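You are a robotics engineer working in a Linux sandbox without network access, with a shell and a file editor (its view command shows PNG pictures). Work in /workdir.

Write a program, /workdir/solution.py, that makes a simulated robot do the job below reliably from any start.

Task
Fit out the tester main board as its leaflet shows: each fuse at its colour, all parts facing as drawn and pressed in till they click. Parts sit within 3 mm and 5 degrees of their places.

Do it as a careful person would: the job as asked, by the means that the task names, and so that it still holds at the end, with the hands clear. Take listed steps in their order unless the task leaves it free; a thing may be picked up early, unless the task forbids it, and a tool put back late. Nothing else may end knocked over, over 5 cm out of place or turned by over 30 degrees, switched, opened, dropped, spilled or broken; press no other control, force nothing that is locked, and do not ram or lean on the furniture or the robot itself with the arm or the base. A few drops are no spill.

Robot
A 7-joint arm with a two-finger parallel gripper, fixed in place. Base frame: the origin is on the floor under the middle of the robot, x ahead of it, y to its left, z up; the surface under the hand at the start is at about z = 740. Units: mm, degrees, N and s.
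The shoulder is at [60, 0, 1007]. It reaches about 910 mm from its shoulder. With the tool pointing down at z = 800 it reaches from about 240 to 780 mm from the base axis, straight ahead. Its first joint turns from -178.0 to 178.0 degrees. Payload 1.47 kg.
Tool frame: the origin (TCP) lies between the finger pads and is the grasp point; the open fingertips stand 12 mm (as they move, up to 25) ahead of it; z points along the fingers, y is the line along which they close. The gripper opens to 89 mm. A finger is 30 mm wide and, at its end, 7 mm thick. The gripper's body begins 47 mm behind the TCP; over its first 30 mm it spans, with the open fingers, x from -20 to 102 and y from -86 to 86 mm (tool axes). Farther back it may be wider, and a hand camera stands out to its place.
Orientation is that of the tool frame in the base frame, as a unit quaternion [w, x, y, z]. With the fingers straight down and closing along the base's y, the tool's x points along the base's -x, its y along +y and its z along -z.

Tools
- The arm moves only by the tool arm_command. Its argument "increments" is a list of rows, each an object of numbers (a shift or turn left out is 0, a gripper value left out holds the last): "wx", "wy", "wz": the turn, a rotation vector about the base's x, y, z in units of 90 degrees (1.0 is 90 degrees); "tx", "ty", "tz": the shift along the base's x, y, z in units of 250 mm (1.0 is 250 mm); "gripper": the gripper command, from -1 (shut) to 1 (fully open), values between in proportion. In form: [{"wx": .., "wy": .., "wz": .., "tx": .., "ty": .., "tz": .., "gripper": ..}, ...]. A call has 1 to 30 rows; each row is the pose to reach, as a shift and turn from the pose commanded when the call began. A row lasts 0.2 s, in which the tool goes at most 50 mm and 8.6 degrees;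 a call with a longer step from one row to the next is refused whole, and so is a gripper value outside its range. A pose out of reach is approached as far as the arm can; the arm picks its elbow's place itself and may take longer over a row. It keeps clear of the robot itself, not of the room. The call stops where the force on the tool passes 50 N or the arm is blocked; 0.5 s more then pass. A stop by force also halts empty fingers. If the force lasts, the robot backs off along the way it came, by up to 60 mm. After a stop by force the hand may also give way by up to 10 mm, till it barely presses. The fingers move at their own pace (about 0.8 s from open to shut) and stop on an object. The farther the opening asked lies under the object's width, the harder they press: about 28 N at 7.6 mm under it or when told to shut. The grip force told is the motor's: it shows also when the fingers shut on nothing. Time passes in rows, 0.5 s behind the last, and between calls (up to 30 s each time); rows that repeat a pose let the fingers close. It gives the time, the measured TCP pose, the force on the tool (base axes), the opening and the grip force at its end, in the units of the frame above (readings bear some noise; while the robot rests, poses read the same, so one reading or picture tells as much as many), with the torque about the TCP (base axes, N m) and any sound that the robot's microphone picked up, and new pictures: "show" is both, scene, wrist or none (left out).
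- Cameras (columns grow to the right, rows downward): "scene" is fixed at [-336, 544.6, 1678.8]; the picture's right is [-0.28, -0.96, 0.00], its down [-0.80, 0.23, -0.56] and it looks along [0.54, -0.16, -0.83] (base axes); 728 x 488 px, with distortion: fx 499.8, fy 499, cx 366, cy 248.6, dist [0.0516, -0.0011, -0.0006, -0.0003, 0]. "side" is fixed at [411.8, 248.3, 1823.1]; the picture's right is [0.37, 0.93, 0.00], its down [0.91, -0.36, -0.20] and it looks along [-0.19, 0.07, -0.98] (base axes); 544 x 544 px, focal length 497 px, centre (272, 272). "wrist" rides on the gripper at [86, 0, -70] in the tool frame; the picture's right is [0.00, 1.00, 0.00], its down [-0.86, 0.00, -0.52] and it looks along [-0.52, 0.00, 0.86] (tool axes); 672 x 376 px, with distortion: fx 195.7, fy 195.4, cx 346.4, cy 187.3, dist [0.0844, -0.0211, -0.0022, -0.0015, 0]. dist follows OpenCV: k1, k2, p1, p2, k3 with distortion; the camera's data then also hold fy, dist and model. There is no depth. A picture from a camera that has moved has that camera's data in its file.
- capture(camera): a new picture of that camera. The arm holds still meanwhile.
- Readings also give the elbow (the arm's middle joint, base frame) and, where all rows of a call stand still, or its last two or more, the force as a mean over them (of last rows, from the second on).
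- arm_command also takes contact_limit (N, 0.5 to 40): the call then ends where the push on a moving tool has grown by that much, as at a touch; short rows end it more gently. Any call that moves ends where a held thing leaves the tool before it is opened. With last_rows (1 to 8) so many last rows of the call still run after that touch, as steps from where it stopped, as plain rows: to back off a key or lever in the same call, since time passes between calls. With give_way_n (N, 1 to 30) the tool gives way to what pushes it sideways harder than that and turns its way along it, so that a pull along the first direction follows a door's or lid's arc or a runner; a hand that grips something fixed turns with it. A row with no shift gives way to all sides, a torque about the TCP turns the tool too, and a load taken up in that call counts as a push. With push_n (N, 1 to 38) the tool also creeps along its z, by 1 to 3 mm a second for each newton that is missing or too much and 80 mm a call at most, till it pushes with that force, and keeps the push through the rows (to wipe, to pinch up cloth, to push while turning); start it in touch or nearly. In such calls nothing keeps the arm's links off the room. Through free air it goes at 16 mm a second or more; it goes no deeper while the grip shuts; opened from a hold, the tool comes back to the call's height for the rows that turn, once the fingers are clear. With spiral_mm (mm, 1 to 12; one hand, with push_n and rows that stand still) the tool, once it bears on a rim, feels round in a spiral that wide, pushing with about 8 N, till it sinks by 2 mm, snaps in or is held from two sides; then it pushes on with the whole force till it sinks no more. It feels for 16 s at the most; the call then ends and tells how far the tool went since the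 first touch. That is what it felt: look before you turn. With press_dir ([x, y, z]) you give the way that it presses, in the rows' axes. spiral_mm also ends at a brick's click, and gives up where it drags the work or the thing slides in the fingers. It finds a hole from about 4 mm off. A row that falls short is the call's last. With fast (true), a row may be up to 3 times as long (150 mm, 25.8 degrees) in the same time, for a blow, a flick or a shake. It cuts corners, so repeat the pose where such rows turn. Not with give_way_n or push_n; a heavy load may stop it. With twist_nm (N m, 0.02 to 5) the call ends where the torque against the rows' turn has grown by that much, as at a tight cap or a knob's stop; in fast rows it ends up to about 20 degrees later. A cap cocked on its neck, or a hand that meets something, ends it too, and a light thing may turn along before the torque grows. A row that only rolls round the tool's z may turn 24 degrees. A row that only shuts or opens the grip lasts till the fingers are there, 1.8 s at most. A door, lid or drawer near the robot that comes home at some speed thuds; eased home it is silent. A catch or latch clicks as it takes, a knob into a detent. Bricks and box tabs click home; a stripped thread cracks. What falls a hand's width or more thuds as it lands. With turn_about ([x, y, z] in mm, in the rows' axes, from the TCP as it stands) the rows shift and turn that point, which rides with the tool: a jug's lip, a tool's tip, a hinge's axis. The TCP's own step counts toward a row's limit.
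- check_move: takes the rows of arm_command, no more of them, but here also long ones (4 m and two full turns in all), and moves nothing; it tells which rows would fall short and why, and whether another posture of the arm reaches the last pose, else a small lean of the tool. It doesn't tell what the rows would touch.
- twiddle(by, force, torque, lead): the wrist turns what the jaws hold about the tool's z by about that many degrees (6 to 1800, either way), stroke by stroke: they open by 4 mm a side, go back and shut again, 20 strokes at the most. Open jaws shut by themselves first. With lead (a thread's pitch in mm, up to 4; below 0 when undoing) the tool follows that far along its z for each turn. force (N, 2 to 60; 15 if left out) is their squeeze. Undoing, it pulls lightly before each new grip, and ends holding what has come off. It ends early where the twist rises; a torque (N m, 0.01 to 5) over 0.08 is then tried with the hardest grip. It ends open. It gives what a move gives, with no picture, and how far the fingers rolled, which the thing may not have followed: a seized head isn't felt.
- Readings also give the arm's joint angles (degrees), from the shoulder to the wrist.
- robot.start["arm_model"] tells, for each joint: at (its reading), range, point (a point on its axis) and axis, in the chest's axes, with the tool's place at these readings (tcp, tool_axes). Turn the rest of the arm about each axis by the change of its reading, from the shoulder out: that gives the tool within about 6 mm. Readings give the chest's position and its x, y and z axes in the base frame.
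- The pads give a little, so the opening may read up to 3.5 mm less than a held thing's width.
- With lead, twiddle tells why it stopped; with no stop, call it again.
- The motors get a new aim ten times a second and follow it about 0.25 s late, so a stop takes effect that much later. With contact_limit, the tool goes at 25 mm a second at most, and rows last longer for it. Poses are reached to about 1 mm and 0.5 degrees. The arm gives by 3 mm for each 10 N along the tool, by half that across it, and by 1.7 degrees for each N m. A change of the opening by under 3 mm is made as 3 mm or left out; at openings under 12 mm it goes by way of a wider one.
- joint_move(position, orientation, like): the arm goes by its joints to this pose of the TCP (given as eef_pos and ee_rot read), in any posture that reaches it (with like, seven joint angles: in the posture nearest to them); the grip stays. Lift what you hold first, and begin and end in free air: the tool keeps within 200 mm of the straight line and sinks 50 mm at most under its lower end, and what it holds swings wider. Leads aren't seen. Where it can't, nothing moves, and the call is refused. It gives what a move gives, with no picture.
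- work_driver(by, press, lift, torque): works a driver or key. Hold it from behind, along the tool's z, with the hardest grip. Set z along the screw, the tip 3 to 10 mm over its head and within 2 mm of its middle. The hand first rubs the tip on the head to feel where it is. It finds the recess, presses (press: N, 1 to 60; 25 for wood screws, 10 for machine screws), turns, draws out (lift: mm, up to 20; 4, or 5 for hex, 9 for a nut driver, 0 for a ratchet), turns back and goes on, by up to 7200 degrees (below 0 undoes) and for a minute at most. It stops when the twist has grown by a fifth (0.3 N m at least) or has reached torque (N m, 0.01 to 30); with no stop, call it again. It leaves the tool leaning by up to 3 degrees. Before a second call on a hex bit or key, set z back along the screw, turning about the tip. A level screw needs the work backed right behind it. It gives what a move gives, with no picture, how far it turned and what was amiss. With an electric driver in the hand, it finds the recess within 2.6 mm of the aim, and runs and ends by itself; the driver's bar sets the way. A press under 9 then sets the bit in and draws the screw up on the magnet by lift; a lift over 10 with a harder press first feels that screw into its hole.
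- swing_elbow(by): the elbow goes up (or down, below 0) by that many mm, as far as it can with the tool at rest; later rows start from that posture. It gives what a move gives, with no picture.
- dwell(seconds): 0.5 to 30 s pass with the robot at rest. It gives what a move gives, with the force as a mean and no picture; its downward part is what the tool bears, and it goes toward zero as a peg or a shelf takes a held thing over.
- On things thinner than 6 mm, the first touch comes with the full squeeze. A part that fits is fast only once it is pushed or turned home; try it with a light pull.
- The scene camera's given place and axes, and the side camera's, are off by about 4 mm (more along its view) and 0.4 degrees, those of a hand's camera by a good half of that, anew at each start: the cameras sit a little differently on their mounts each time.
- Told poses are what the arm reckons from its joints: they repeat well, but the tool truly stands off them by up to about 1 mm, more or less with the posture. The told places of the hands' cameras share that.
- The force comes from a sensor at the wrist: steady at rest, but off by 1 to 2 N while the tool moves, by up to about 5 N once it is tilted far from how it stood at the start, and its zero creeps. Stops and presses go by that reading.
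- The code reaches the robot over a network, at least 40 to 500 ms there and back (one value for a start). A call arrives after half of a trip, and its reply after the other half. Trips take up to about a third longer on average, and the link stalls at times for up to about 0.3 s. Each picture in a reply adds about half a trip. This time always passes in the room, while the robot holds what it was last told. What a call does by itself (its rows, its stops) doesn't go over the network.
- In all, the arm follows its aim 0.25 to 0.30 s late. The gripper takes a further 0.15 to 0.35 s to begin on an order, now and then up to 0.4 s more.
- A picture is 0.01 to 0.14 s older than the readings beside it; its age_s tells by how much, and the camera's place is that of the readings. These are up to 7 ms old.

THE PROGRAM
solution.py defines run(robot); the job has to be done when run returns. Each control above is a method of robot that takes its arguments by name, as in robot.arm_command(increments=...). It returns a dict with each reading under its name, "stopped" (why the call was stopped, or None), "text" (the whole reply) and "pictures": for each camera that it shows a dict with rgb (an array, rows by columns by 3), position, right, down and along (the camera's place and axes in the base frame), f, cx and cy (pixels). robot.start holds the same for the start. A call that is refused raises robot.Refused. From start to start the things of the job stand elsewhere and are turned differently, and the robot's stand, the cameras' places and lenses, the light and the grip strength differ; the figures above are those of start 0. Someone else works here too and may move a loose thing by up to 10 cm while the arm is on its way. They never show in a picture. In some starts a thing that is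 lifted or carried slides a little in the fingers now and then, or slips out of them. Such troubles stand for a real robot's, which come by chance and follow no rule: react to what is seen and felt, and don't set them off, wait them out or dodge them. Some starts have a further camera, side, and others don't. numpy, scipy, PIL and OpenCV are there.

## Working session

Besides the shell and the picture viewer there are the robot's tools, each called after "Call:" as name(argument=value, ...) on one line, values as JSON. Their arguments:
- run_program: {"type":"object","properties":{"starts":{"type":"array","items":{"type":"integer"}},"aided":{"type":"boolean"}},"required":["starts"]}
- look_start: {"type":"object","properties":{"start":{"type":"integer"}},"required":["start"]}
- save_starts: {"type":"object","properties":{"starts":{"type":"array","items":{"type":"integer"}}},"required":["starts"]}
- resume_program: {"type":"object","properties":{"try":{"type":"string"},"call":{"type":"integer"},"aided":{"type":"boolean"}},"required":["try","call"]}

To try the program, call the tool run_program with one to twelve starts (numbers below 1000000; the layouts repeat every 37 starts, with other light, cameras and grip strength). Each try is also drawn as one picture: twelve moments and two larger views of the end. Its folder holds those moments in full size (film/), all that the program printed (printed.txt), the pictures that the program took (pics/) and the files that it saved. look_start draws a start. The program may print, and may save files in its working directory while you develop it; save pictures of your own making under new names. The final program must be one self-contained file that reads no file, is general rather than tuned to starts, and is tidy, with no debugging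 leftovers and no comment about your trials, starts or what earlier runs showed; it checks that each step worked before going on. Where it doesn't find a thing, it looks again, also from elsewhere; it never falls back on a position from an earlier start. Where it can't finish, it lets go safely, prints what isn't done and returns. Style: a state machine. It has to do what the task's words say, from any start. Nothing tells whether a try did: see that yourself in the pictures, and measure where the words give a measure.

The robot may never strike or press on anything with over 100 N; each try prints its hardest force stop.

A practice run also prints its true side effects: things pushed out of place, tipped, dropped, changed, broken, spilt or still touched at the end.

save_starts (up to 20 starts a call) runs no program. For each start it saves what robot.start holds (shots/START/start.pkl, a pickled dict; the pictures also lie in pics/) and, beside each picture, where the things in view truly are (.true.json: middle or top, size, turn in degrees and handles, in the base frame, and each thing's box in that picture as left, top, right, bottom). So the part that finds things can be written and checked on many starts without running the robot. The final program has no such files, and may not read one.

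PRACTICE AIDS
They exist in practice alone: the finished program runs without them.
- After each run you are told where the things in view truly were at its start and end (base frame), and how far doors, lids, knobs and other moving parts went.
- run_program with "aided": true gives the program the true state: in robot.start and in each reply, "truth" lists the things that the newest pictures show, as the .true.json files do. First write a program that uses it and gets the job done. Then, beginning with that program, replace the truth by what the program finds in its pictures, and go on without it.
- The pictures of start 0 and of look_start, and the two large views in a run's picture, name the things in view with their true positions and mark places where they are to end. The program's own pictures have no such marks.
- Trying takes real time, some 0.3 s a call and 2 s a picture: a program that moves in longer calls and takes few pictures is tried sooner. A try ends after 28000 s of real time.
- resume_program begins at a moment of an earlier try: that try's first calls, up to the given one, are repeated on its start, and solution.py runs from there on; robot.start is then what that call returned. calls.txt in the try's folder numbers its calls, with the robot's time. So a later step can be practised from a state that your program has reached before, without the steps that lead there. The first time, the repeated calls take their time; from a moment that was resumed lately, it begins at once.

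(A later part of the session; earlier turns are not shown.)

```bash
cd /workdir; cat src/30_view.py src/32_bench.py
```

```text
# ---------------------------------------------------------------- pictures

def finger_tip(width):
    """How far the fingertips stand ahead of the TCP at an opening."""
    return np.sqrt(55 ** 2 - (width / 2 - 8.9) ** 2) - 30


@lru_cache(None)
def finger_shape(width):
    tip, inner = finger_tip(width), width / 2
    pieces = (((-15.5, 15.5), (inner, inner + 7), (tip - 44, tip)),
              ((-10, 10), (inner, inner + 15), (tip - 44, tip - 9)),
              ((-16, 16), (inner, inner + 19), (tip - 58, tip - 42)),
              ((-16, 16), (10, inner + 10), (-65, tip - 58)),
              ((-7, 7), (inner, inner + 34), (-70, tip - 52)),
              ((-7, 7), (inner, 59 + 0.3 * width), (-80, tip - 61)))
    return Shape(*[box("black", x, side * np.array(y), z) for x, y, z in pieces for side in (-1, 1)])


PALM = Shape(box("white", (-27, 27), (-53, 53), (-80, -47)),
             box("white", (-38, 38), (-53, 53), (-160, -80)),
             box("black", (-57, -38), (-18, 18), (-122, -82)),
             box("black", (38, 85), (-15, 15), (-125, -92)),
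             box("black", (78, 110), (-17, 17), (-102, -63)),
             box("white", (-38, 38), (-58, 38), (-180, -160)),
             box("white", (-40, 40), (-40, 40), (-250, -180)))
LENS = pose([[0, -0.856, -0.517], [1, 0, 0], [0, -0.517, 0.856]], (85.5, 0, -70.35))


def distort(xy, lens):
    k1, k2, p1, p2 = lens[:4]
    x, y = xy[..., 0], xy[..., 1]
    r = x * x + y * y
    k = 1 + np.minimum(r, 3.5) * (k1 + np.minimum(r, 3.5) * k2)
    return np.stack([x * k + 2 * p1 * x * y + p2 * (r + 2 * x * x),
                     y * k + p1 * (r + 2 * y * y) + 2 * p2 * x * y], -1)


@lru_cache(None)
def pixel_rays(size, focal, centre, lens):
    """The ray of every pixel in the camera's frame, scaled to depth 1."""
    xy = goal = (np.dstack(np.indices(size)[::-1]) - centre) / focal
    for _ in range(8 * any(lens)):
        xy = xy + 0.9 * (goal - distort(xy, lens))
    return np.dstack([xy, np.ones(size)]).astype(np.float32)


class View:
    """A picture, the camera that took it, and the pixels that are of no use."""

    def __init__(self, rgb, camera, focal, centre, lens=(0, 0, 0, 0)):
        self.rgb, self.camera, self.focal, self.centre, self.lens = rgb, camera, focal, centre, lens
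        self.size = rgb.shape[:2]
        self.blind = np.zeros(self.size, np.uint8)

    @classmethod
    def of(cls, picture, frame):
        u, _, v = np.linalg.svd(np.transpose([picture["right"], picture["down"], picture["along"]]))
        return cls(picture["rgb"].astype(np.float32), frame @ pose(u @ v, picture["position"]),
                   (picture["f"], picture.get("fy", picture["f"])), (picture["cx"], picture["cy"]),
                   tuple(picture.get("dist", (0, 0, 0, 0))))

    @property
    def eye(self):
        return self.camera[:3, 3]

    @property
    def rays(self):
        return pixel_rays(self.size, self.focal, self.centre, self.lens)

    def pixels(self, local):
        xy = np.clip(local[..., :2] / np.maximum(local[..., 2:], 1e-3), -3, 3)
        return ((distort(xy, self.lens) if any(self.lens) else xy) * self.focal + self.centre).astype(np.float32)

    def local(self, points):
        return (points - self.eye) @ self.camera[:3, :3]

    def project(self, points):
        return self.pixels(self.local(points))

    def spots(self, points):
        """Row and column of each point, and whether the picture shows that pixel."""
        at = np.rint(self.project(points)[..., ::-1]).astype(int)
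        inside = np.clip(at, 0, np.subtract(self.size, 1))
        spot = inside[..., 0], inside[..., 1]
        return spot, (at == inside).all(-1) & (self.blind[spot] == 0)

    def hide_hand(self, width, tool=inv(LENS)):
        """Marks the hand's own pixels as blind; `tool` is its pose in the camera's frame."""
        for corners in apply(tool, finger_shape(round(width)).corners) if width is not None else ():
            cv2.fillConvexPoly(self.blind, cv2.convexHull(self.pixels(corners).astype(np.int32)), 1)
        self.blind[int(self.centre[1] + 0.72 * self.focal[1]):] = 1
        self.blind = cv2.dilate(self.blind, np.ones((5, 5), np.uint8))

    def patch(self, point, radius, scale):
        """The picture round a point, as a plain camera aimed at it would see it."""
        way = unit(point - self.eye)
        right = unit(np.cross(self.camera[:3, 1], way))
        camera = pose(np.transpose([right, np.cross(way, right), way]), self.eye)
        half, focal = int(radius * scale), scale * norm(point - self.eye)
        xy = (np.dstack(np.indices((2 * half, 2 * half))[::-1]) - half) / focal
        rays = np.dstack([xy, np.ones(xy.shape[:2])]).astype(np.float32)
        at = self.pixels(rays @ (camera[:3, :3].T @ self.camera[:3, :3]))
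        blind = cv2.remap(self.blind, at, None, cv2.INTER_NEAREST, borderValue=1)
        rgb = cv2.remap(self.rgb, at, None, cv2.INTER_CUBIC, borderMode=cv2.BORDER_REPLICATE)
        return Patch(rgb, camera, focal, blind, rays)

    def draw(self, bodies):
        """Depth and paint at every pixel of bodies that are given as (shape, pose)."""
        depth, paint = np.full(self.size, 1e4, np.float32), np.zeros(self.size, np.uint8)
        for shape, T in bodies:
            camera = (inv(T) @ self.camera).astype(np.float32)
            local = self.local(apply(T, shape.corners))
            at = self.pixels(local)
            near = local[..., 2].min(1) < 0.5 * norm(shape.high - shape.low, axis=1)
            first = np.where(near[:, None], 0, np.maximum(at.min(1) - 4, 0)).astype(int)
            last = np.where(near[:, None], 9999, np.maximum(at.max(1) + 5, 0)).astype(int)
            for i in np.flatnonzero((last > 0).all(1) & (first < self.size[::-1]).all(1)):
                window = np.s_[first[i, 1]:last[i, 1], first[i, 0]:last[i, 0]]
                reach = cut(shape.low[i], shape.high[i], camera[:3, 3], self.rays[window] @ camera[:3, :3].T)[0]
                nearer = reach < depth[window]
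                depth[window][nearer], paint[window][nearer] = reach[nearer], shape.paint[i]
        return depth, paint

    def evidence(self, bodies, paints=slice(None)):
        """Depth of the known bodies, and at each pixel how much each paint beats theirs."""
        depth, paint = self.draw(bodies)
        colour = colour_numbers(self.rgb)
        gain = colour_table()[:, paints][colour] - colour_table()[colour, paint][..., None]
        return depth, np.clip(gain, -3, 3) * (self.blind == 0)[..., None]

    def edges(self, shape, T, step, reach, depth=None):
        """Matches the shape's visible edges with the picture's, up to `reach` pixels away.

        Gives the points, how their misses grow as they move, the misses and their weights.
        """
        points, along, owner = shape.wire(step)
        keep = shape.sharp[owner] & self.spots(apply(T, points))[1]
        points, along, owner = points[keep], along[keep], owner[keep]
        eye = apply(inv(T), self.eye[None])[0]
        across = np.cross(unit(points - eye), along)
        (a, box_a, face_a), (b, box_b, face_b) = (
            shape.cast(eye, points + side * unit(across) - eye) for side in (-0.3, 0.3))
        gap = 2 / norm(points - eye, axis=1)
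        a, b = np.minimum(a, 9), np.minimum(b, 9)
        keep = (norm(across, axis=1) > 0.25) & (np.minimum(a, b) > 1 - gap)
        keep &= (box_a == owner) & (a < 9) | (box_b == owner) & (b < 9)
        keep &= (shape.paint[box_a] != shape.paint[box_b]) | (face_a != face_b) | (abs(a - b) > 2 * gap)
        if depth is not None:
            placed = apply(T, points)
            keep &= self.local(placed)[:, 2] < depth[self.spots(placed)[0]] + 2
        points, along = apply(T, points[keep]), along[keep] @ T[:3, :3].T
        if not len(points):
            return points, points, points[:, 0], points[:, 0]
        at = self.project(points)
        slope = self.project(points[:, None] + np.eye(3)) - at[:, None]
        tangent = unit((along[:, None] @ slope)[:, 0])
        normal = tangent[:, ::-1] * [1, -1]
        offsets = np.arange(-reach - 1, reach + 1.01, 0.5)
        line = at[:, None] + normal[:, None] * offsets[:, None]
        profile = sum(cv2.remap(self.rgb, (line + side * tangent[:, None]).astype(np.float32), None,
                                cv2.INTER_CUBIC, borderMode=cv2.BORDER_REPLICATE) for side in (-1, 0, 1)) / 3
        steep = norm(profile[:, 2:] - profile[:, :-2], axis=2)
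        before, here, after, offsets = steep[:, :-2], steep[:, 1:-1], steep[:, 2:], offsets[2:-2]
        merit = here * (here >= np.maximum(before, after)) * np.exp(-(offsets / reach) ** 2)
        best = np.arange(len(at)), merit.argmax(1)
        shift = 0.25 * (before - after)[best] / np.minimum((before + after - 2 * here)[best], -1e-6)
        weight = np.minimum(here[best] / 25, 1) * (merit[best] > 3)
        return points, (slope @ normal[..., None])[..., 0], offsets[best[1]] + np.clip(shift, -1, 1), weight


class Patch(View):
    """A small undistorted cut-out of a view."""

    def __init__(self, rgb, camera, focal, blind, rays):
        super().__init__(rgb, camera, (focal, focal), (len(rgb) // 2,) * 2)
        self.blind, self.own_rays = blind, rays
        self.blind[[0, -1]] = self.blind[:, [0, -1]] = 1
        self.depth = self.gain = None

    @property
    def rays(self):
        return self.own_rays

    def match(self, shape, poses, step):
        """For each pose, the evidence for the shape's colours and the area shown, in square mm."""
        points, normals, paints = shape.skin(step)
        relative = inv(self.camera) @ poses
        way = unit(-(relative[:, None, :3, 3] @ relative[:, :3, :3])[:, 0] - shape.middle)
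        area = (way @ normals.T) * shape.exposure(step)[(way @ shape.DIRECTIONS.T).argmax(1)]
        area *= np.clip(4 * way @ unit(normals).T - 0.6, 0, 1)  # at a grazing angle a face mirrors other things
        x, y, z = relative[:, :3].swapaxes(0, 1).astype(np.float32) @ np.c_[points, np.ones(len(points))].T.astype(np.float32)
        size, zoom = len(self.rgb), np.float32(self.focal[0]) / z
        column, row = (np.clip(v * zoom + (size // 2 + 0.5), 0, size - 1).astype(np.int32) for v in (x, y))
        spot = row * size + column
        area *= z < self.depth.take(spot) + 1.5
        return (area * self.gain.take(spot * len(PAINTS) + paints)).sum(1), area.sum(1)

    def against(self, bodies):
        """Sets the known bodies that a shape is to be told from."""
        self.depth, self.gain = self.evidence(bodies)
        self.depth[self.blind > 0] = 0
        return self

    def central(self, paint):
        """The evidence for a paint in the middle of the patch."""
        middle = slice(len(self.rgb) // 2 - 3, len(self.rgb) // 2 + 4)
        return np.maximum(self.gain[middle, middle, paint], 0).mean()


def robust_solve(rows, misses, weights, scale, prior, pull=0):
    """Least squares that discounts misses well over `scale`; `prior` holds each unknown near `pull`."""
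    x = np.zeros(rows.shape[1])
    for _ in range(4):
        weighted = rows.T * (weights / (1 + ((misses - rows @ x) / scale) ** 2))
        x = np.linalg.solve(weighted @ rows + np.diag(prior), weighted @ misses + prior * pull)
    return x


def twist_rows(points, slopes, pivot):
    """How misses grow with a shift, and with a turn about the pivot."""
    return np.c_[slopes, np.radians(np.cross(points - pivot, slopes))]


# ---------------------------------------------------------------- finding the board

FREE = np.diag([1.0, 1, 1, 3, 3, 3])
LEVEL, SLIDE = FREE[[0, 1, 2, 5]], FREE[[0, 1, 5]]


def from_above(view, xs, ys, z):
    """The picture laid out on a level plane, with rows along x."""
    at = view.project(grid(xs, ys, [z])).reshape(len(xs), len(ys), 2)
    shown = cv2.remap(1 - view.blind, at, None, cv2.INTER_NEAREST)
    return cv2.remap(view.rgb, at, None, cv2.INTER_LINEAR) * shown[..., None]


def spot_board(views, height):
    """A rough pose of the green board between its pink foams, or None; views are in the base frame."""
    ticks, near = np.arange(-960, 961, 8.0), np.arange(-320, 321, 8.0)
    green = pink = np.float32(0)
    for view in views:
        r, g, b = np.moveaxis(from_above(view, ticks, ticks, height) + 8, 2, 0)
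        green = green + (g > 1.15 * np.maximum(r, b))
        pink = pink + ((r > 1.22 * g) & (b > 0.85 * g) & (r > 1.15 * b))
    best, found = 400, None
    for yaw in range(-180, 180, 3):
        R = about(Z, yaw)
        x, y = abs(grid(near, near) @ R[:2, :2]).T.reshape(2, len(near), -1)
        board = 1.5 * ((x < 140) & (y < 84)) - 0.5 * ((x < 165) & (y < 109))
        foams = 1.0 * ((abs(x - 238) < 52) & (y < 90)) - ((x < 175) & (y < 90))
        fits = [cv2.filter2D(np.minimum(seen, 2), -1, mask.astype(np.float32))
                for seen, mask in ((green, board), (pink, foams))]
        score = (fits[0] + fits[1]) * (np.minimum(*fits) > 100)
        score *= np.add.outer(ticks * R[0, 1], ticks * R[1, 1]) > 0
        i, j = np.unravel_index(score.argmax(), score.shape)
        if score[i, j] > best:
            best, found = score[i, j], pose(R, (ticks[i], ticks[j], height))
    return found


def table_colours(view):
    """The picture's colours at places where there is mostly bare table."""
    points = grid(np.arange(-400, 400, 8), np.arange(-175, 220, 8), [TABLE])
    x, y = abs(points[:, 0]), points[:, 1]
    spot, shown = view.spots(points[(x > 335) | (y < -100) & (x < 185) | (y < -155) | (y > 125) & (x > 240)])
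    return view.rgb[spot][shown]


def balance(view, gain):
    """Takes out the camera's colour cast with `gain`, then evens out the exposure."""
    colours = table_colours(view) * gain
    greys = colours[norm(tones(colours)[:, 1:], axis=1) < 0.1].mean(1)
    view.rgb *= gain * (np.clip(GREY / np.median(greys), 0.8, 1.25) if len(greys) > 60 else 1)


def climb(score, poses, moves, pivot, rounds, brood=16):
    """Improves each pose by ever smaller random mixes of some moves; gives poses and scores."""
    rng = np.random.default_rng(0)
    for i in range(rounds):
        mix = rng.normal(size=(len(poses), brood, len(moves))) * 0.75 ** i
        mix *= rng.random(mix.shape) < 0.6
        mix[:, 0] = 0
        tries = nudged(poses[:, None], mix @ moves, pivot)
        scores = score(tries.reshape(-1, 4, 4)).reshape(-1, brood)
        poses = tries[np.arange(len(tries)), scores.argmax(1)]
    return poses, scores.max(1)


def align_edges(shape, patches, T, moves, reaches):
    """Moves a pose till the shape's edges lie on the pictures'; also gives the share that then do."""
    for reach in reaches:
        found = [patch.edges(shape, T, 1.5, reach, patch.depth) for patch in patches]
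        points, slopes, misses, weights = map(np.concatenate, zip(*found))
        rows = twist_rows(points, slopes, apply(T, shape.middle[None])) @ moves.T
        mix = robust_solve(rows, misses, weights, reach / 3, np.full(len(moves), 3.0))
        T = nudged(T, mix @ moves, shape.middle)
    return T, weights @ np.exp(-(misses - rows @ mix) ** 2) / (len(weights) + 10)


def nearest_views(views, point, count):
    showing = [view for view in views if view.spots(point)[1]]
    return sorted(showing, key=lambda view: norm(view.eye - point))[:count]


def slide_to_fit(views, shape, T, spread):
    """Shifts and turns a large thing on the table until its colours and edges match."""
    patches = [view.patch(T[:3, 3], 0.75 * shape.size.max() + 30, 0.7).against([(BENCH, np.eye(4))])
               for view in nearest_views(views, T[:3, 3], 6)]
    poses, scores = climb(lambda poses: sum(patch.match(shape, poses, 7)[0] for patch in patches),
                          np.array([T] * 3), spread * SLIDE * [1, 1, 1, 1, 1, 0.1], shape.middle, 12, 24)
    return align_edges(shape, patches, poses[scores.argmax()], SLIDE, (4, 3, 2))[0]


def calibrate(views, board):
    """Fits the board's pose and the camera's seat on the hand to the board's edges in many views."""
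    views = [view for view in views if view.spots(board[:3, 3])[1]]
    told, mount = [view.camera for view in views], np.eye(4)
    errors = np.zeros((len(views), 6))
    for reach in (6, 5, 4, 3, 3, 2, 2):
        rows, misses, weights = [], [], []
        for i, view in enumerate(views):
            view.camera = nudged(told[i] @ mount, errors[i])
            points, slopes, miss, weight = view.edges(BOARD, board, 5, reach)
            row = np.zeros((len(points), 2 + len(views), 6))
            row[:, 0] = twist_rows(points, slopes, board[:3, 3])
            row[:, 1] = -twist_rows(view.local(points), slopes @ view.camera[:3, :3], 0)
            row[:, 2 + i] = -twist_rows(points, slopes, view.eye)
            rows.append(row.reshape(len(points), row.shape[1] * 6))
            misses.append(miss)
            weights.append(weight)
        rows, misses, weights = map(np.concatenate, (rows, misses, weights))
        prior = np.r_[0.01, 0.01, 0.01, 1e7, 1e7, 0.01, [0.01] * 6, [20, 20, 20, 300, 300, 300] * len(views)]
        x = robust_solve(rows, misses, weights, reach / 4, prior, np.r_[[0] * 12, -errors.ravel()])
        board, mount = nudged(board, x[:6]), mount @ nudged(np.eye(4), x[6:12])
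        errors += x[12:].reshape(-1, 6)
    for view, camera in zip(views, told):
        view.camera = camera
    return board, mount, weights @ (abs(misses) < 0.7) / weights.sum()
```

```bash
cd /workdir; cat src/34_parts.py
```

```text
# ---------------------------------------------------------------- finding the parts

FACES = turn([0 * X, 90 * X, -90 * X, 180 * X, 90 * Y, -90 * Y])
QUARTER_TURNS = (about(Z, np.arange(4) * 90)[:, None] @ FACES).reshape(-1, 3, 3)


class Fit:
    """A pose of a shape and how well it explains some pictures.

    `colours` and `edges` tell how well each match; `lead` is its score's lead over other ways to lie.
    """

    def __init__(self, shape, patches, T, moves, reaches=(3, 2, 2)):
        self.pose, self.edges = align_edges(shape, patches, T, moves, reaches)
        (evidence,), (self.area,) = evidence_for(shape, patches, self.pose[None], 1.2)
        self.colours = evidence / (self.area + 50)
        self.score, self.lead = evidence + 2.5 * self.edges * shape.typical_area, 0

    @property
    def quality(self):
        return self.colours + 2.5 * self.edges


def evidence_for(shape, patches, poses, step):
    """The evidence for poses, less a penalty for reaching into the fixtures, and the area shown."""
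    score, area = np.sum([patch.match(shape, poses, step) for patch in patches], axis=0) / len(patches)
    under = TABLE - 1 - shape.lowest(poses)
    inside = -2 - ground().gap(poses, shape.core, Relief.TIGHT)
    return score - 60 * np.maximum(np.maximum(under, inside), 0), area


def improve(shape, patches, poses, moves, step=2.5, rounds=6):
    return climb(lambda tries: evidence_for(shape, patches, tries, step)[0], poses, moves, shape.middle, rounds)


def distinct(poses, scores, count, angle):
    """The best poses that differ from one another."""
    chosen = []
    for i in np.argsort(-scores)[:600]:
        if len(chosen) < count and np.all((angle_between(poses[chosen], poses[i]) > angle)
                                          | (norm(poses[chosen, :3, 3] - poses[i, :3, 3], axis=1) > 9)):
            chosen.append(i)
    return poses[chosen]


def at_rest(shape, T):
    """The nearest pose in which the shape rests on a level top, and the moves that keep it so."""
    downs = shape.rests @ T[:3, :3].T
    T = nudged(T, np.r_[0, 0, 0, rotvec(swing(downs[downs[:, 2].argmin()], -Z))], shape.middle)
    gap = shape.lowest(T) - TABLE
    return (lifted(T, -gap), SLIDE) if gap < 5 else (T, LEVEL)


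def judge(kind, patches, poses, trust=0):
    """The best fit near some poses: as they are, turned back to front, or laid to rest.

    Fits that face as the first pose does have their score raised by `trust`.
    """
    shape, first = kind.shape, poses[0]
    if not kind.reversible:
        poses = np.concatenate([poses, poses @ HALF_TURN])
    poses = distinct(*improve(shape, patches, poses, 1.3 * FREE), 4, 15)
    fits = [Fit(shape, patches, T, FREE) for T in poses]
    for T, moves in [at_rest(shape, fit.pose) for fit in fits]:
        fits.append(Fit(shape, patches, improve(shape, patches, T[None], moves)[0][0], moves))
        fits[-1].score *= 1.03
    for fit in fits:
        fit.score += trust * (kind.turned(fit.pose, first) < 60)
    best = max(fits, key=lambda fit: fit.score)
    best.lead = best.score - max([0] + [fit.score for fit in fits if kind.turned(fit.pose, best.pose) > 30])
    return best


def search(kind, patches, point):
    """The best fit of a kind of part near a point, however it may lie; None if nothing comes close."""
    shape, rng = kind.shape, np.random.default_rng(1)
    body = shape.corners[0].mean(0)
    level = (about(Z, np.arange(0, 360, 12))[:, None] @ FACES).reshape(-1, 3, 3)
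    R = np.concatenate([np.tile(level, (6, 1, 1)), Rotation.random(2000, random_state=1).as_matrix()])
    poses = pose(R, point + rng.normal(size=(len(R), 3)) * 3.5 - R @ body)
    poses = distinct(poses, evidence_for(shape, patches[:4], poses, 4.5)[0], 40, 25)
    poses, scores = improve(shape, patches[:4], poses, 4 * FREE, 4.5, 7)
    if scores.max() < 200:
        return None
    rolled = poses[scores.argmax()] @ pose(QUARTER_TURNS, shape.middle - QUARTER_TURNS @ shape.middle)
    poses = np.concatenate([distinct(poses, scores, 8, 25), rolled])
    return judge(kind, patches, distinct(*improve(shape, patches, poses, 2.5 * FREE, 3.5), 4, 25))


def fit_in_hand(kind, view, bodies, expected, tool):
    """The fit of a held part where it is expected, unless it is clearly back to front or has slid.

    One view tells little along its line of sight, so the part is not moved that way without need.
    """
    shape, (x, y, z) = kind.shape, tool[:3, :3].T
    middle = apply(expected, shape.middle[None])[0]
    patches = [view.patch(middle, 42, 2).against(bodies)]
    across = np.c_[[np.cross(y, unit(middle - view.eye)), 0.2 * y], np.zeros((2, 3))]
    along_pads = np.c_[[x, 0.2 * y, z, 0 * y], np.outer((0, 0, 0, 3), y)]
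    still, reversed_fit = (Fit(shape, patches, T, across) for T in (expected, expected @ HALF_TURN))
    seeds = distinct(*improve(shape, patches, np.array([expected] * 4), 3 * along_pads, 2.5, 8), 2, 8)
    rivals = [Fit(shape, patches, T, along_pads) for T in seeds] + [reversed_fit]
    return max([still] + [fit for fit in rivals if fit.score > still.score + (0.3 if fit is reversed_fit else 0.7) * shape.typical_area], key=lambda fit: fit.score)


class Part:
    """A part on the bench: where it lies, the views taken since it got there, its seat once it is in."""

    def __init__(self, kind, fit, views):
        self.kind, self.shape, self.fit, self.pose, self.views = kind, kind.shape, fit, fit.pose, list(views)
        self.seat, self.moves, self.failed_grasps, self.examined, self.pressed = None, 0, [], False, False

    @property
    def doubtful(self):
        return not self.examined and (self.fit.lead < 250 or self.fit.quality < 1.3 * self.kind.believable)

    @property
    def middle(self):
        return apply(self.pose, self.shape.middle[None])[0]


class Scene:
    """What is known to stand on the bench."""

    def __init__(self):
        self.foams, self.parts, self.gone = [(shape, pose(p=place)) for shape, place in FOAMS], [], []

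    def bodies(self, *without):
        return FIXTURES + self.foams + [(part.shape, part.pose) for part in self.parts if part not in without]

    def loose(self):
        return [part for part in self.parts if part.seat is None]

    def free_seats(self, kind):
        return [seat for seat in kind.seats if not any(part.seat is seat for part in self.parts)]

    def open_seats(self, part):
        """The free seats for a part on which no other part lies."""
        others = Relief([(other.shape, other.pose) for other in self.loose() if other is not part])
        return [seat for seat in self.free_seats(part.kind) if others.gap(seat, part.shape.skin(4.5)[0], Relief.SNUG) > 0]

    def missing(self, kind):
        return len(kind.seats) - sum(part.kind is kind for part in self.parts)

    def wedged(self, part):
        """Whether a part is a fuse that sticks in a foam with a blade beside the foam's pockets."""
        for (shape, T), pockets in zip(self.foams, POCKETS):
            ends = apply(inv(T) @ part.pose, BLADE_ENDS)
            in_foam = ((ends > shape.bounds[0]) & (ends < shape.bounds[1] + Z)).all(1)
            in_pocket = (abs(ends[:, None, :2] - pockets[:, :2]) < pockets[:, 2:] / 2 + 2.5).all(2).any(1)
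            if part.kind in FUSES and part.pose[2, 2] > 0.85 and (in_foam & ~in_pocket).sum() > 1:
                return True
        return False

    def seat_under(self, part):
        """The free seat in which a part stands, if any."""
        for seat in self.free_seats(part.kind):
            if norm((part.pose - seat)[:3, 3] * (2, 2, 1)) < 6.5 and part.kind.turned(part.pose, seat) < 12:
                return seat

    def drop(self, part):
        """Forgets where a part is."""
        self.parts.remove(part)
        self.gone.append(part)

    def recall(self, part):
        """Gives a part that has been found anew the history of the nearest one of its kind that was lost."""
        lost = [old for old in self.gone if old.kind is part.kind]
        if lost:
            old = min(lost, key=lambda old: norm(old.middle - part.middle))
            part.moves, part.failed_grasps, part.pressed = old.moves, old.failed_grasps, old.pressed
            self.gone.remove(old)

    def patches(self, views, point, without=None):
        """Cut-outs round a point from the nearest views that show it, each from another side."""
        chosen = []
        for view in nearest_views(views, point, 12):
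            if len(chosen) < 6 and all(unit(view.eye - point) @ unit(other.eye - point) < 0.99 for other in chosen):
                chosen.append(view)
        return [view.patch(point, 42, 1.5).against(self.bodies(without)) for view in chosen]

    def refit(self, part):
        patches = self.patches(part.views, part.middle, part)
        if patches:
            part.fit = judge(part.kind, patches, part.pose[None], 300 * (part.moves > 0))
            part.pose = part.fit.pose

    def votes(self, views, points, paints):
        """How far the views agree that each point has each paint, where nothing known has it."""
        total, count = np.zeros((len(points), len(paints))), np.ones((len(points), 1))
        for view in views:
            spot, shown = view.spots(points)
            if shown.any():
                depth, gain = view.evidence(self.bodies(), paints)
                gain = cv2.GaussianBlur(np.maximum(gain, 0), (0, 0), 2).reshape(gain.shape)
                shown &= view.local(points)[:, 2] < depth[spot]
                weight = (shown * (200 / norm(points - view.eye, axis=1)) ** 2)[:, None]
                total, count = total + weight * np.sqrt(gain[spot] / 3), count + weight
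        return total / count

    def wanted(self, kind):
        """Whether parts of a kind are missing, not counting those that fit badly."""
        sure = [part for part in self.parts if part.kind is kind and part.fit.quality > 1.4 * kind.believable]
        return self.missing(kind) > 0 or len(sure) < len(kind.seats)

    def discover(self, views, low=(-400, -195), high=(405, 215)):
        """Adds the missing parts that the views show between two corners of the bench."""
        kinds, known = [kind for kind in KINDS if self.missing(kind) > 0], len(self.parts)
        paints = sorted({kind.paint for kind in KINDS})
        points = grid(np.arange(low[0], high[0], 5), np.arange(low[1], high[1], 5), np.arange(TABLE + 4, 46, 5))
        votes, searches = self.votes(views, points, paints), 0
        surroundings = Relief([(SURROUNDINGS, np.eye(4))])
        while searches < 50:
            votes[:, [not any(self.wanted(kind) for kind in kinds if kind.paint == paint) for paint in paints]] = 0
            i, j = np.unravel_index(votes.argmax(), votes.shape)
            if votes[i, j] < 0.27:
                break
            likely = [kind for kind in kinds if votes[i, paints.index(kind.paint)] > 0.6 * votes[i, j]]
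            votes[norm(points - points[i], axis=1) < 16, j] = 0
            patches = self.patches(views, points[i])
            if not patches or np.median([patch.central(paints[j]) for patch in patches]) < 0.5:
                continue
            searches += 1
            fits = [(search(kind, patches, points[i]), kind) for kind in likely]
            fit, kind = max(fits, key=lambda found: found[0].score if found[0] else 0)
            if fit and fit.quality > kind.believable:
                part = Part(kind, fit, views)
                if surroundings.gap(pose(p=part.middle * (1, 1, 0)), TABLE * Z[None], Relief.TIGHT) >= 0:
                    self.parts.append(part)
                near = abs(apply(inv(fit.pose), points) - kind.shape.middle) - kind.shape.size / 2
                votes[near.max(1) < 4] = 0
                votes[near.max(1) < 14, j] *= 0.6
        for part in self.parts[known:]:
            self.refit(part)
        for part in sorted(self.parts[known:], key=lambda part: part.fit.quality):
            if self.missing(part.kind) < 0 or part.fit.quality < part.kind.believable:
                self.parts.remove(part)
        for part in self.parts[known:]:
            self.recall(part)

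    def start_over(self, views):
        """Finds the foams anew, and all loose parts but those that show where they were put."""
        self.foams = [(shape, slide_to_fit(views, shape, T, 14)) for shape, T in self.foams]
        for part in self.loose():
            if not (part.moves and self.shows(part, views)):
                self.drop(part)
        self.discover(views)

    def revise(self, views, point):
        """Refits or drops the loose things near a point, and finds those that have come there."""
        for i, (shape, T) in enumerate(self.foams):
            if len(views) > 1 and (abs(apply(inv(T), point[None])) < shape.size / 2)[0, :2].all():
                self.foams[i] = shape, slide_to_fit(views, shape, T, 7)
        for part in self.loose():
            if norm((part.middle - point)[:2]) < 60 and len(self.patches(views, part.middle, part)) > 1:
                part.views = views + [view for view in part.views if self.shows(part, views)]
                self.refit(part)
                if part.fit.quality < 1.3 * part.kind.believable:
                    self.drop(part)
        known = len(self.parts)
        self.discover(views, np.maximum(point[:2] - 130, (-400, -195)), np.minimum(point[:2] + 130, (405, 215)))
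        for part in self.parts[known:] + [part for part in self.parts if norm((part.middle - point)[:2]) < 30]:
            part.examined = norm((part.middle - point)[:2]) < 60

    def shows(self, part, views):
        """Whether some views show a part just where it is thought to be."""
        patches = self.patches(views, part.middle, part)
        fit = patches and Fit(part.shape, patches, part.pose, FREE)
        return bool(fit) and fit.quality > 1.2 * part.kind.believable and norm((fit.pose - part.pose)[:3, 3]) < 2

    def confirm(self, part, view):
        """Whether one view shows a part about where it is thought to be; if so, corrects its place."""
        patches = self.patches([view], part.middle, part)
        if not patches:
            return False
        slid = improve(part.shape, patches, part.pose[None], 2 * SLIDE)[0][0]
        fits = [Fit(part.shape, patches, T, SLIDE) for T in (part.pose, slid)]
        fit = fits[int(fits[1].score > 1.1 * fits[0].score)]
        if fit.quality > part.kind.believable:
            part.pose, part.views = fit.pose, part.views + [view]
        return fit.quality > part.kind.believable

    def put(self, part, T):
        """Notes that a part has been moved; it then comes first in the list."""
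        part.pose, part.views, part.failed_grasps, part.examined, part.pressed = T, [], [], True, False
        self.parts.insert(0, self.parts.pop(self.parts.index(part)))

    def in_seat(self, part, views):
        """Whether some views show a part right down in its seat and facing as it should."""
        patches = self.patches(views, part.middle, part)
        if not patches:
            return True
        fit, *rivals = (Fit(part.shape, patches, T, FREE) for T in (part.pose, part.pose @ HALF_TURN, lifted(part.pose, 4)))
        best = max([fit] + [rival for rival in rivals if rival.score > 1.1 * fit.score], key=lambda fit: fit.score)
        return (best.quality > 0.6 * part.kind.believable and norm((best.pose - part.seat)[:3, 3]) < 2.6
                and part.kind.turned(best.pose, part.seat) < 8)
```

```bash
cd /workdir; cat src/40_arm.py
```

```text
# ---------------------------------------------------------------- the arm

class Kinematics:
    """Forward and inverse kinematics for many postures at once, in any one frame."""
    MAST = (-100, 168, 0)
    LOWEST = (-180, -55, -180, -180, -180, -15, -180)

    def __init__(self, start, base):
        model = start["arm_model"]
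        chest = base @ pose(np.array(start["chest axes"]).T, start["chest position"])
        self.zero, self.limits = np.array(model["at"]), np.array(model["range"])
        self.points = apply(chest, np.array(model["point"]))
        self.axes = unit(np.array(model["axis"]) @ chest[:3, :3].T)
        self.tool = chest @ pose(np.array(model["tool_axes"]).T, model["tcp"])
        self.chest, self.shoulder, self.mast = chest, self.points[0], apply(chest, np.array([self.MAST]))[0]
        self.limits[:, 0] = np.maximum(self.limits[:, 0], self.LOWEST)

    def forward(self, q):
        """Tool poses, and a point on each joint's axis and its direction."""
        R = turn((q - self.zero)[..., None] * self.axes)
        links = pose(R, self.points - (R @ self.points[:, :, None])[..., 0])
        for i in range(1, 7):
            links[:, i] = links[:, i - 1] @ links[:, i]
        points = apply(links, self.points[:, None])[:, :, 0]
        return links[:, 6] @ self.tool, points, (links[..., :3, :3] @ self.axes[:, :, None])[..., 0]

    def strain(self, q):
        """How awkward postures are, and the slope of that."""
        weight = np.array([0, 0, 1 / 60, 0, 1 / 110, 0, 1 / 250]) ** 2
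        over = (q - np.clip(q, self.limits[:, 0] + 25, self.limits[:, 1] - 25)) / 15
        return (weight * q * q + over ** 2).sum(1), 2 * weight * q + over / 7.5

    def clear(self, joints, relief):
        """Whether the links, given by the points on the joints' axes, are clear of the stand's mast and the bench."""
        share = np.linspace(0, 1, 8)[:, None]
        links = np.concatenate([(1 - share) * joints[:, [a]] + share * joints[:, [b]] for a, b in ((1, 3), (3, 5), (5, 6))], 1)
        ball = 55 * unit(grid((-1, 0, 1), (-1, 0, 1), (-1, -0.01)))
        return ((norm((links - self.mast)[..., :2], axis=2) > 85).all(1)
                & (relief.gap(pose(p=links[:, [13, 14, 15, 23]]), ball, Relief.WIDE) > 5).all(1))

    def solve(self, goal, q, steps=30, relax=True):
        """Postures that reach the goals, starting from q, and whether each does."""
        for left in range(steps, -1, -1):
            tool, points, axes = self.forward(q)
            spin = rotvec(goal[..., :3, :3] @ tool[:, :3, :3].swapaxes(1, 2))
            error = np.c_[(goal[..., :3, 3] - tool[:, :3, 3]) / 300, np.radians(spin)]
            if left == 0:
                return q, norm(error, axis=1) < 2e-3
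            Jt = np.concatenate([np.cross(axes, tool[:, None, :3, 3] - points) / 300, axes], 2)
            J = Jt.swapaxes(1, 2)
            ease = np.clip(-150 * self.strain(q)[1], -10, 10) * (relax and left > 6)
            ease = np.radians(ease)[..., None]
            step = ease + Jt @ np.linalg.solve(J @ Jt + 1e-3 * np.eye(6), error[..., None] - J @ ease)
            step = np.degrees(step[..., 0])
            step /= np.maximum(1, abs(step).max(1, keepdims=True) / 25)
            q = np.clip(q + step, self.limits[:, 0] + 5, self.limits[:, 1] - 5)

    def postures(self, goals):
        """Several postures for each goal, and their strain; infinite where one fails or can't lift the tool clear."""
        seeds = np.array([[swing, 0, -swing, 90, twist, 60, roll] for roll in (-110, 0, 110)
                          for swing, twist in ((0, 0), (-25, 50), (25, -50))], float)
        wrist = (goals[:, :3, 3] - 200 * goals[:, :3, 2] - self.shoulder) @ self.chest[:3, :3]
        q = np.tile(seeds, (len(goals), 1, 1))
        q[..., 0] += np.degrees(np.arctan2(wrist[:, 1], wrist[:, 0]))[:, None]
        goals = np.repeat(goals, len(seeds), 0)
        q, ok = self.solve(goals, q.reshape(-1, 7))
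        ok &= self.solve(lifted(backed(goals), np.maximum(78 - goals[:, 2, 3], -15)), q, 8, False)[1]
        strain = np.where(ok, self.strain(q)[0], np.inf)
        return q.reshape(-1, len(seeds), 7), strain.reshape(-1, len(seeds))


@lru_cache(None)
def finger_points(width, opening):
    """Points on the space that the fingers' ends sweep as they shut from an opening to a width."""
    tip, inner, outer = finger_tip(width), width / 2 + 0.8, opening / 2
    pieces = (((-15.5, 15.5), (inner, outer + 7), (tip - 30, tip)),
              ((-10, 10), (outer + 7, outer + 15), (tip - 30, tip - 9)))
    shape = Shape(*[box("black", x, side * np.array(y), z) for x, y, z in pieces for side in (-1, 1)])
    return np.concatenate([shape.wire(5)[0], shape.corners.reshape(-1, 3)])


@lru_cache(None)
def body_points(opening):
    """Points on the rest of the hand."""
    links = finger_shape(opening)
    points = np.concatenate([PALM.skin(22)[0], PALM.wire(22)[0], PALM.corners.reshape(-1, 3),
                             links.corners.reshape(-1, 3), links.wire(20)[0]])
    points = points[points[:, 2] < -12]
    return points[np.unique(np.round(points / 9), axis=0, return_index=True)[1]]


def way_out(tools):
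    """The steepest way up that open fingers can take without brushing what stands between them."""
    return unit(Z - tools[..., 2, 1, None] * tools[..., :3, 1])


def backed(tools, distance=25):
    return pose(p=distance * way_out(tools)) @ tools


def rocked(tools, angle):
    """Poses tilted sideways about the outer edge of one fingertip, with a fuse's length between the fingers."""
    edge = np.array([0, np.sign(angle) * (29 / 2 + 7), finger_tip(29)])
    return tools @ pose(about(X, angle), edge) @ pose(p=-edge)


class Trouble(Exception):
    """A step did not go as planned."""


class Arm:
    """The robot, commanded in the bench frame."""
    CRUISE = 48

    def __init__(self, robot):
        self.robot, self.reply = robot, robot.start
        self.mount, self.gain, self.bias, self.load = np.eye(4), None, np.zeros(3), np.zeros((0, 3))
        self.refused, self.clicks = np.zeros((0, 7)), 0
        self.use_bench(np.eye(4))

    def use_bench(self, bench):
        self.bench, self.model = bench, Kinematics(self.robot.start, inv(bench))
        column = Shape(box("white", span(0, 170), span(0, 170), (-300, 70)))
        self.column = column, pose(self.model.chest[:3, :3], self.model.shoulder)

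    def relief(self, bodies):
        """All that the arm has to keep clear of, given the bodies on the bench."""
        return Relief(bodies + [(SURROUNDINGS, np.eye(4)), self.column])

    @property
    def tool(self):
        rotation = Rotation.from_quat(np.roll(self.reply["ee_rot"], -1))
        return inv(self.bench) @ pose(rotation.as_matrix(), self.reply["eef_pos"] + self.bias)

    @property
    def joints(self):
        return np.array(self.reply["joint angles"])

    @property
    def width(self):
        return self.reply["grip_width"]

    @property
    def force(self):
        return self.bench[:3, :3].T @ self.reply.get("mean force", self.reply["contact_force"])

    @property
    def outline(self):
        """Points on the hand and on what it holds."""
        opening = round(self.width)
        return np.concatenate([finger_points(opening, opening), body_points(opening), self.load])

    def look(self, fingers_hidden=True):
        """A new view from the hand's camera, whose place also corrects the told place of the tool."""
        view = View.of(self.robot.capture(camera="wrist")["pictures"]["wrist"], inv(self.bench))
        self.bias = self.bias + self.bench[:3, :3] @ (view.camera @ inv(LENS) - self.tool)[:3, 3]
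        view.camera = view.camera @ self.mount
        view.hide_hand(self.width if fingers_hidden else None, inv(LENS @ self.mount))
        if self.gain is not None:
            balance(view, self.gain)
        return view

    def command(self, rows, **options):
        self.reply = self.robot.arm_command(increments=rows, **options)
        heard = [line for line in self.reply["text"].splitlines() if line.startswith("heard")]
        self.clicks += any("snap" in line or "click" in line for line in heard)
        return self.reply["stopped"]

    def grip(self, opening):
        self.command([{"gripper": float(np.clip(opening / 44.4 - 1, -1, 1))}])

    def line(self, goal, step=35, **options):
        """Moves straight; gives the reason if the robot stopped on the way."""
        shift = self.bench[:3, :3] @ (goal - self.tool)[:3, 3]
        spin = self.bench[:3, :3] @ rotvec(goal[:3, :3] @ self.tool[:3, :3].T)
        count = int(min(max(norm(shift) / step, norm(spin) / 8), 29)) + 1
        rows = np.outer(np.arange(1, count + 1) / count, np.r_[shift / 250, spin / 90]).tolist()
        return self.command([dict(zip(("tx", "ty", "tz", "wx", "wy", "wz"), row)) for row in rows], **options)

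    def ease_to(self, goal, force, way=None):
        """Comes down on a pose, along the fingers' way out unless told another, till it touches with a force.

        Gives the distance that is left.
        """
        entry = backed(goal) if way is None else pose(p=12 * way) @ goal
        if entry[2, 3] > self.tool[2, 3] - 3 or not self.line(entry, contact_limit=force + 2):
            self.line(goal, 6, contact_limit=force)
        return norm((goal - self.tool)[:3, 3])

    def nudge(self, shift):
        """Shifts the place that the motors aim at, and rests there to feel the force."""
        return self.command([dict(zip(("tx", "ty", "tz"), (self.bench[:3, :3] @ shift / 250).tolist()))] * 3)

    def push_down(self, floor, force, zero):
        """Pushes down till it clicks, gets below a height or takes a force, then eases off.

        The arm yields askew under load, which would jam the pins; so each step also gives way sideways.
        """
        clicks, aim, felt = self.clicks, self.tool[:3, 3], self.force - zero
        for _ in range(25):
            if self.clicks > clicks or self.tool[2, 3] < floor or felt[2] > force:
                break
            step = np.r_[np.clip(felt[:2] / 4, -1.5, 1.5), -2.2]
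            if self.nudge(step):
                return
            aim, felt = aim + step, self.force - zero
        if felt[2] > 4:
            self.nudge(self.tool[:3, 3] - aim)

    def feel_in(self):
        """Feels round for the slots under what is held, till it sinks into them."""
        self.command([{"tz": 0.0}] * 4, push_n=9, spiral_mm=2.5, press_dir=[0, 0, -1])

    def at(self, goal, tolerance=2.5):
        return norm((goal - self.tool)[:3, 3]) < tolerance and angle_between(goal, self.tool) < tolerance

    def over(self, T, relief, outline=None):
        """The lowest pose straight over T that is well clear of everything."""
        outline = self.outline if outline is None else outline
        lowest = apply(T, outline)[:, 2].min()
        return lifted(T, max(0, self.CRUISE - lowest, 12 - relief.gap(T, outline, Relief.WIDE)))

    def rise(self, relief):
        goal = self.over(self.tool, relief)
        if not self.at(goal, 4):
            return self.line(goal, 20)

    def postures(self, goals, relief):
        """Several postures for each goal, and their strain (infinite where one fails or collides)."""
        q, strain = self.model.postures(goals)
        clear = self.model.clear(self.model.forward(q.reshape(-1, 7))[1], relief).reshape(strain.shape)
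        clear &= (abs(q[:, :, None] - self.refused).max(3) > 15).all(2)
        return q, np.where(clear, strain, np.inf)

    def routes(self, goal, posture):
        """Lists of postures to pass through on the way to a goal, the most direct first."""
        yield posture[None]
        for rise, shares in itertools.product((0, 25, 55, 90, 140, 200), ([0.5], [0, 1], [0.33, 0.67], [0, 0.5, 1])):
            shares = np.array(shares)[:, None]
            q = self.joints + shares * (posture - self.joints)
            places = self.tool[:3, 3] + shares * (goal - self.tool)[:3, 3] + rise * Z
            q, reached = self.model.solve(pose(self.model.forward(q)[0][:, :3, :3], places), q, 10, False)
            if reached.all():
                yield np.concatenate([q, posture[None]])

    def safe(self, route, relief, over_table):
        """Whether a route stays in free air and, if asked, keeps the tool over the table."""
        stops = np.concatenate([self.joints[None], route])
        q = np.concatenate([np.linspace(a, b, int(abs(b - a).max() / 2.5) + 3)[1:] for a, b in zip(stops, stops[1:])])
        tools, joints, _ = self.model.forward(q)
        places, ends = tools[:, :2, 3], tools[[0, -1], :2, 3]
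        low, high = np.minimum(ends.min(0) - 12, (-370, -140)), np.maximum(ends.max(0) + 12, (360, 170))
        if over_table and ((places < low) | (places > high)).any():
            return False
        lowest = apply(tools, self.outline)[..., 2].min()
        return (lowest > self.CRUISE - 14 and relief.gap(tools, self.outline, Relief.WIDE).min() > 4
                and self.model.clear(joints[len(joints) // 8:], relief).all())

    def travel(self, goal, posture, relief):
        """Goes through free air to a pose, in the posture nearest to a given one; tells whether there was a way."""
        if self.rise(relief):
            raise Trouble("stopped while lifting")
        (nearest,), (reached,) = self.model.solve(goal, posture[None], 12, False)
        routes = (route for over_table in (True, False)[len(self.load) == 0:] for route in self.routes(goal, nearest)
                  if self.safe(route, relief, over_table))
        for route in itertools.islice(routes, 3 * int(reached)):
            if all(map(self.swing_to, [*self.model.forward(route)[0][:-1], goal], route)):
                return True
        self.refused = np.vstack([self.refused[-15:], posture])
        return False

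    def swing_to(self, goal, posture):
        """Moves by the joints, unless the robot refuses."""
        goal = self.bench @ goal
        try:
            self.reply = self.robot.joint_move(
                position=(goal[:3, 3] - self.bias).tolist(), like=posture.tolist(),
                orientation=np.roll(Rotation.from_matrix(goal[:3, :3]).as_quat(), 1).tolist())
        except self.robot.Refused:
            return False
        if self.reply["stopped"]:
            raise Trouble("stopped on the way")
        return True

    def aim(self, tools, relief, costs=0):
        """Goes to the handiest of some poses, or as low over it as is safe; tells whether it could."""
        tools = np.array([self.over(T, relief) for T in tools])
        q, strain = self.postures(tools, relief)
        cost = np.where(strain < 4, strain, np.inf) + (abs(q - self.joints).max(2) / 110) ** 2 + np.reshape(costs, (-1, 1))
        for _ in range(3):
            best = np.unravel_index(cost.argmin(), cost.shape)
            if cost[best] < np.inf and self.travel(tools[best[0]], q[best], relief):
                return True
            cost[abs(q - q[best]).max(2) < 25] = np.inf
        return False
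```

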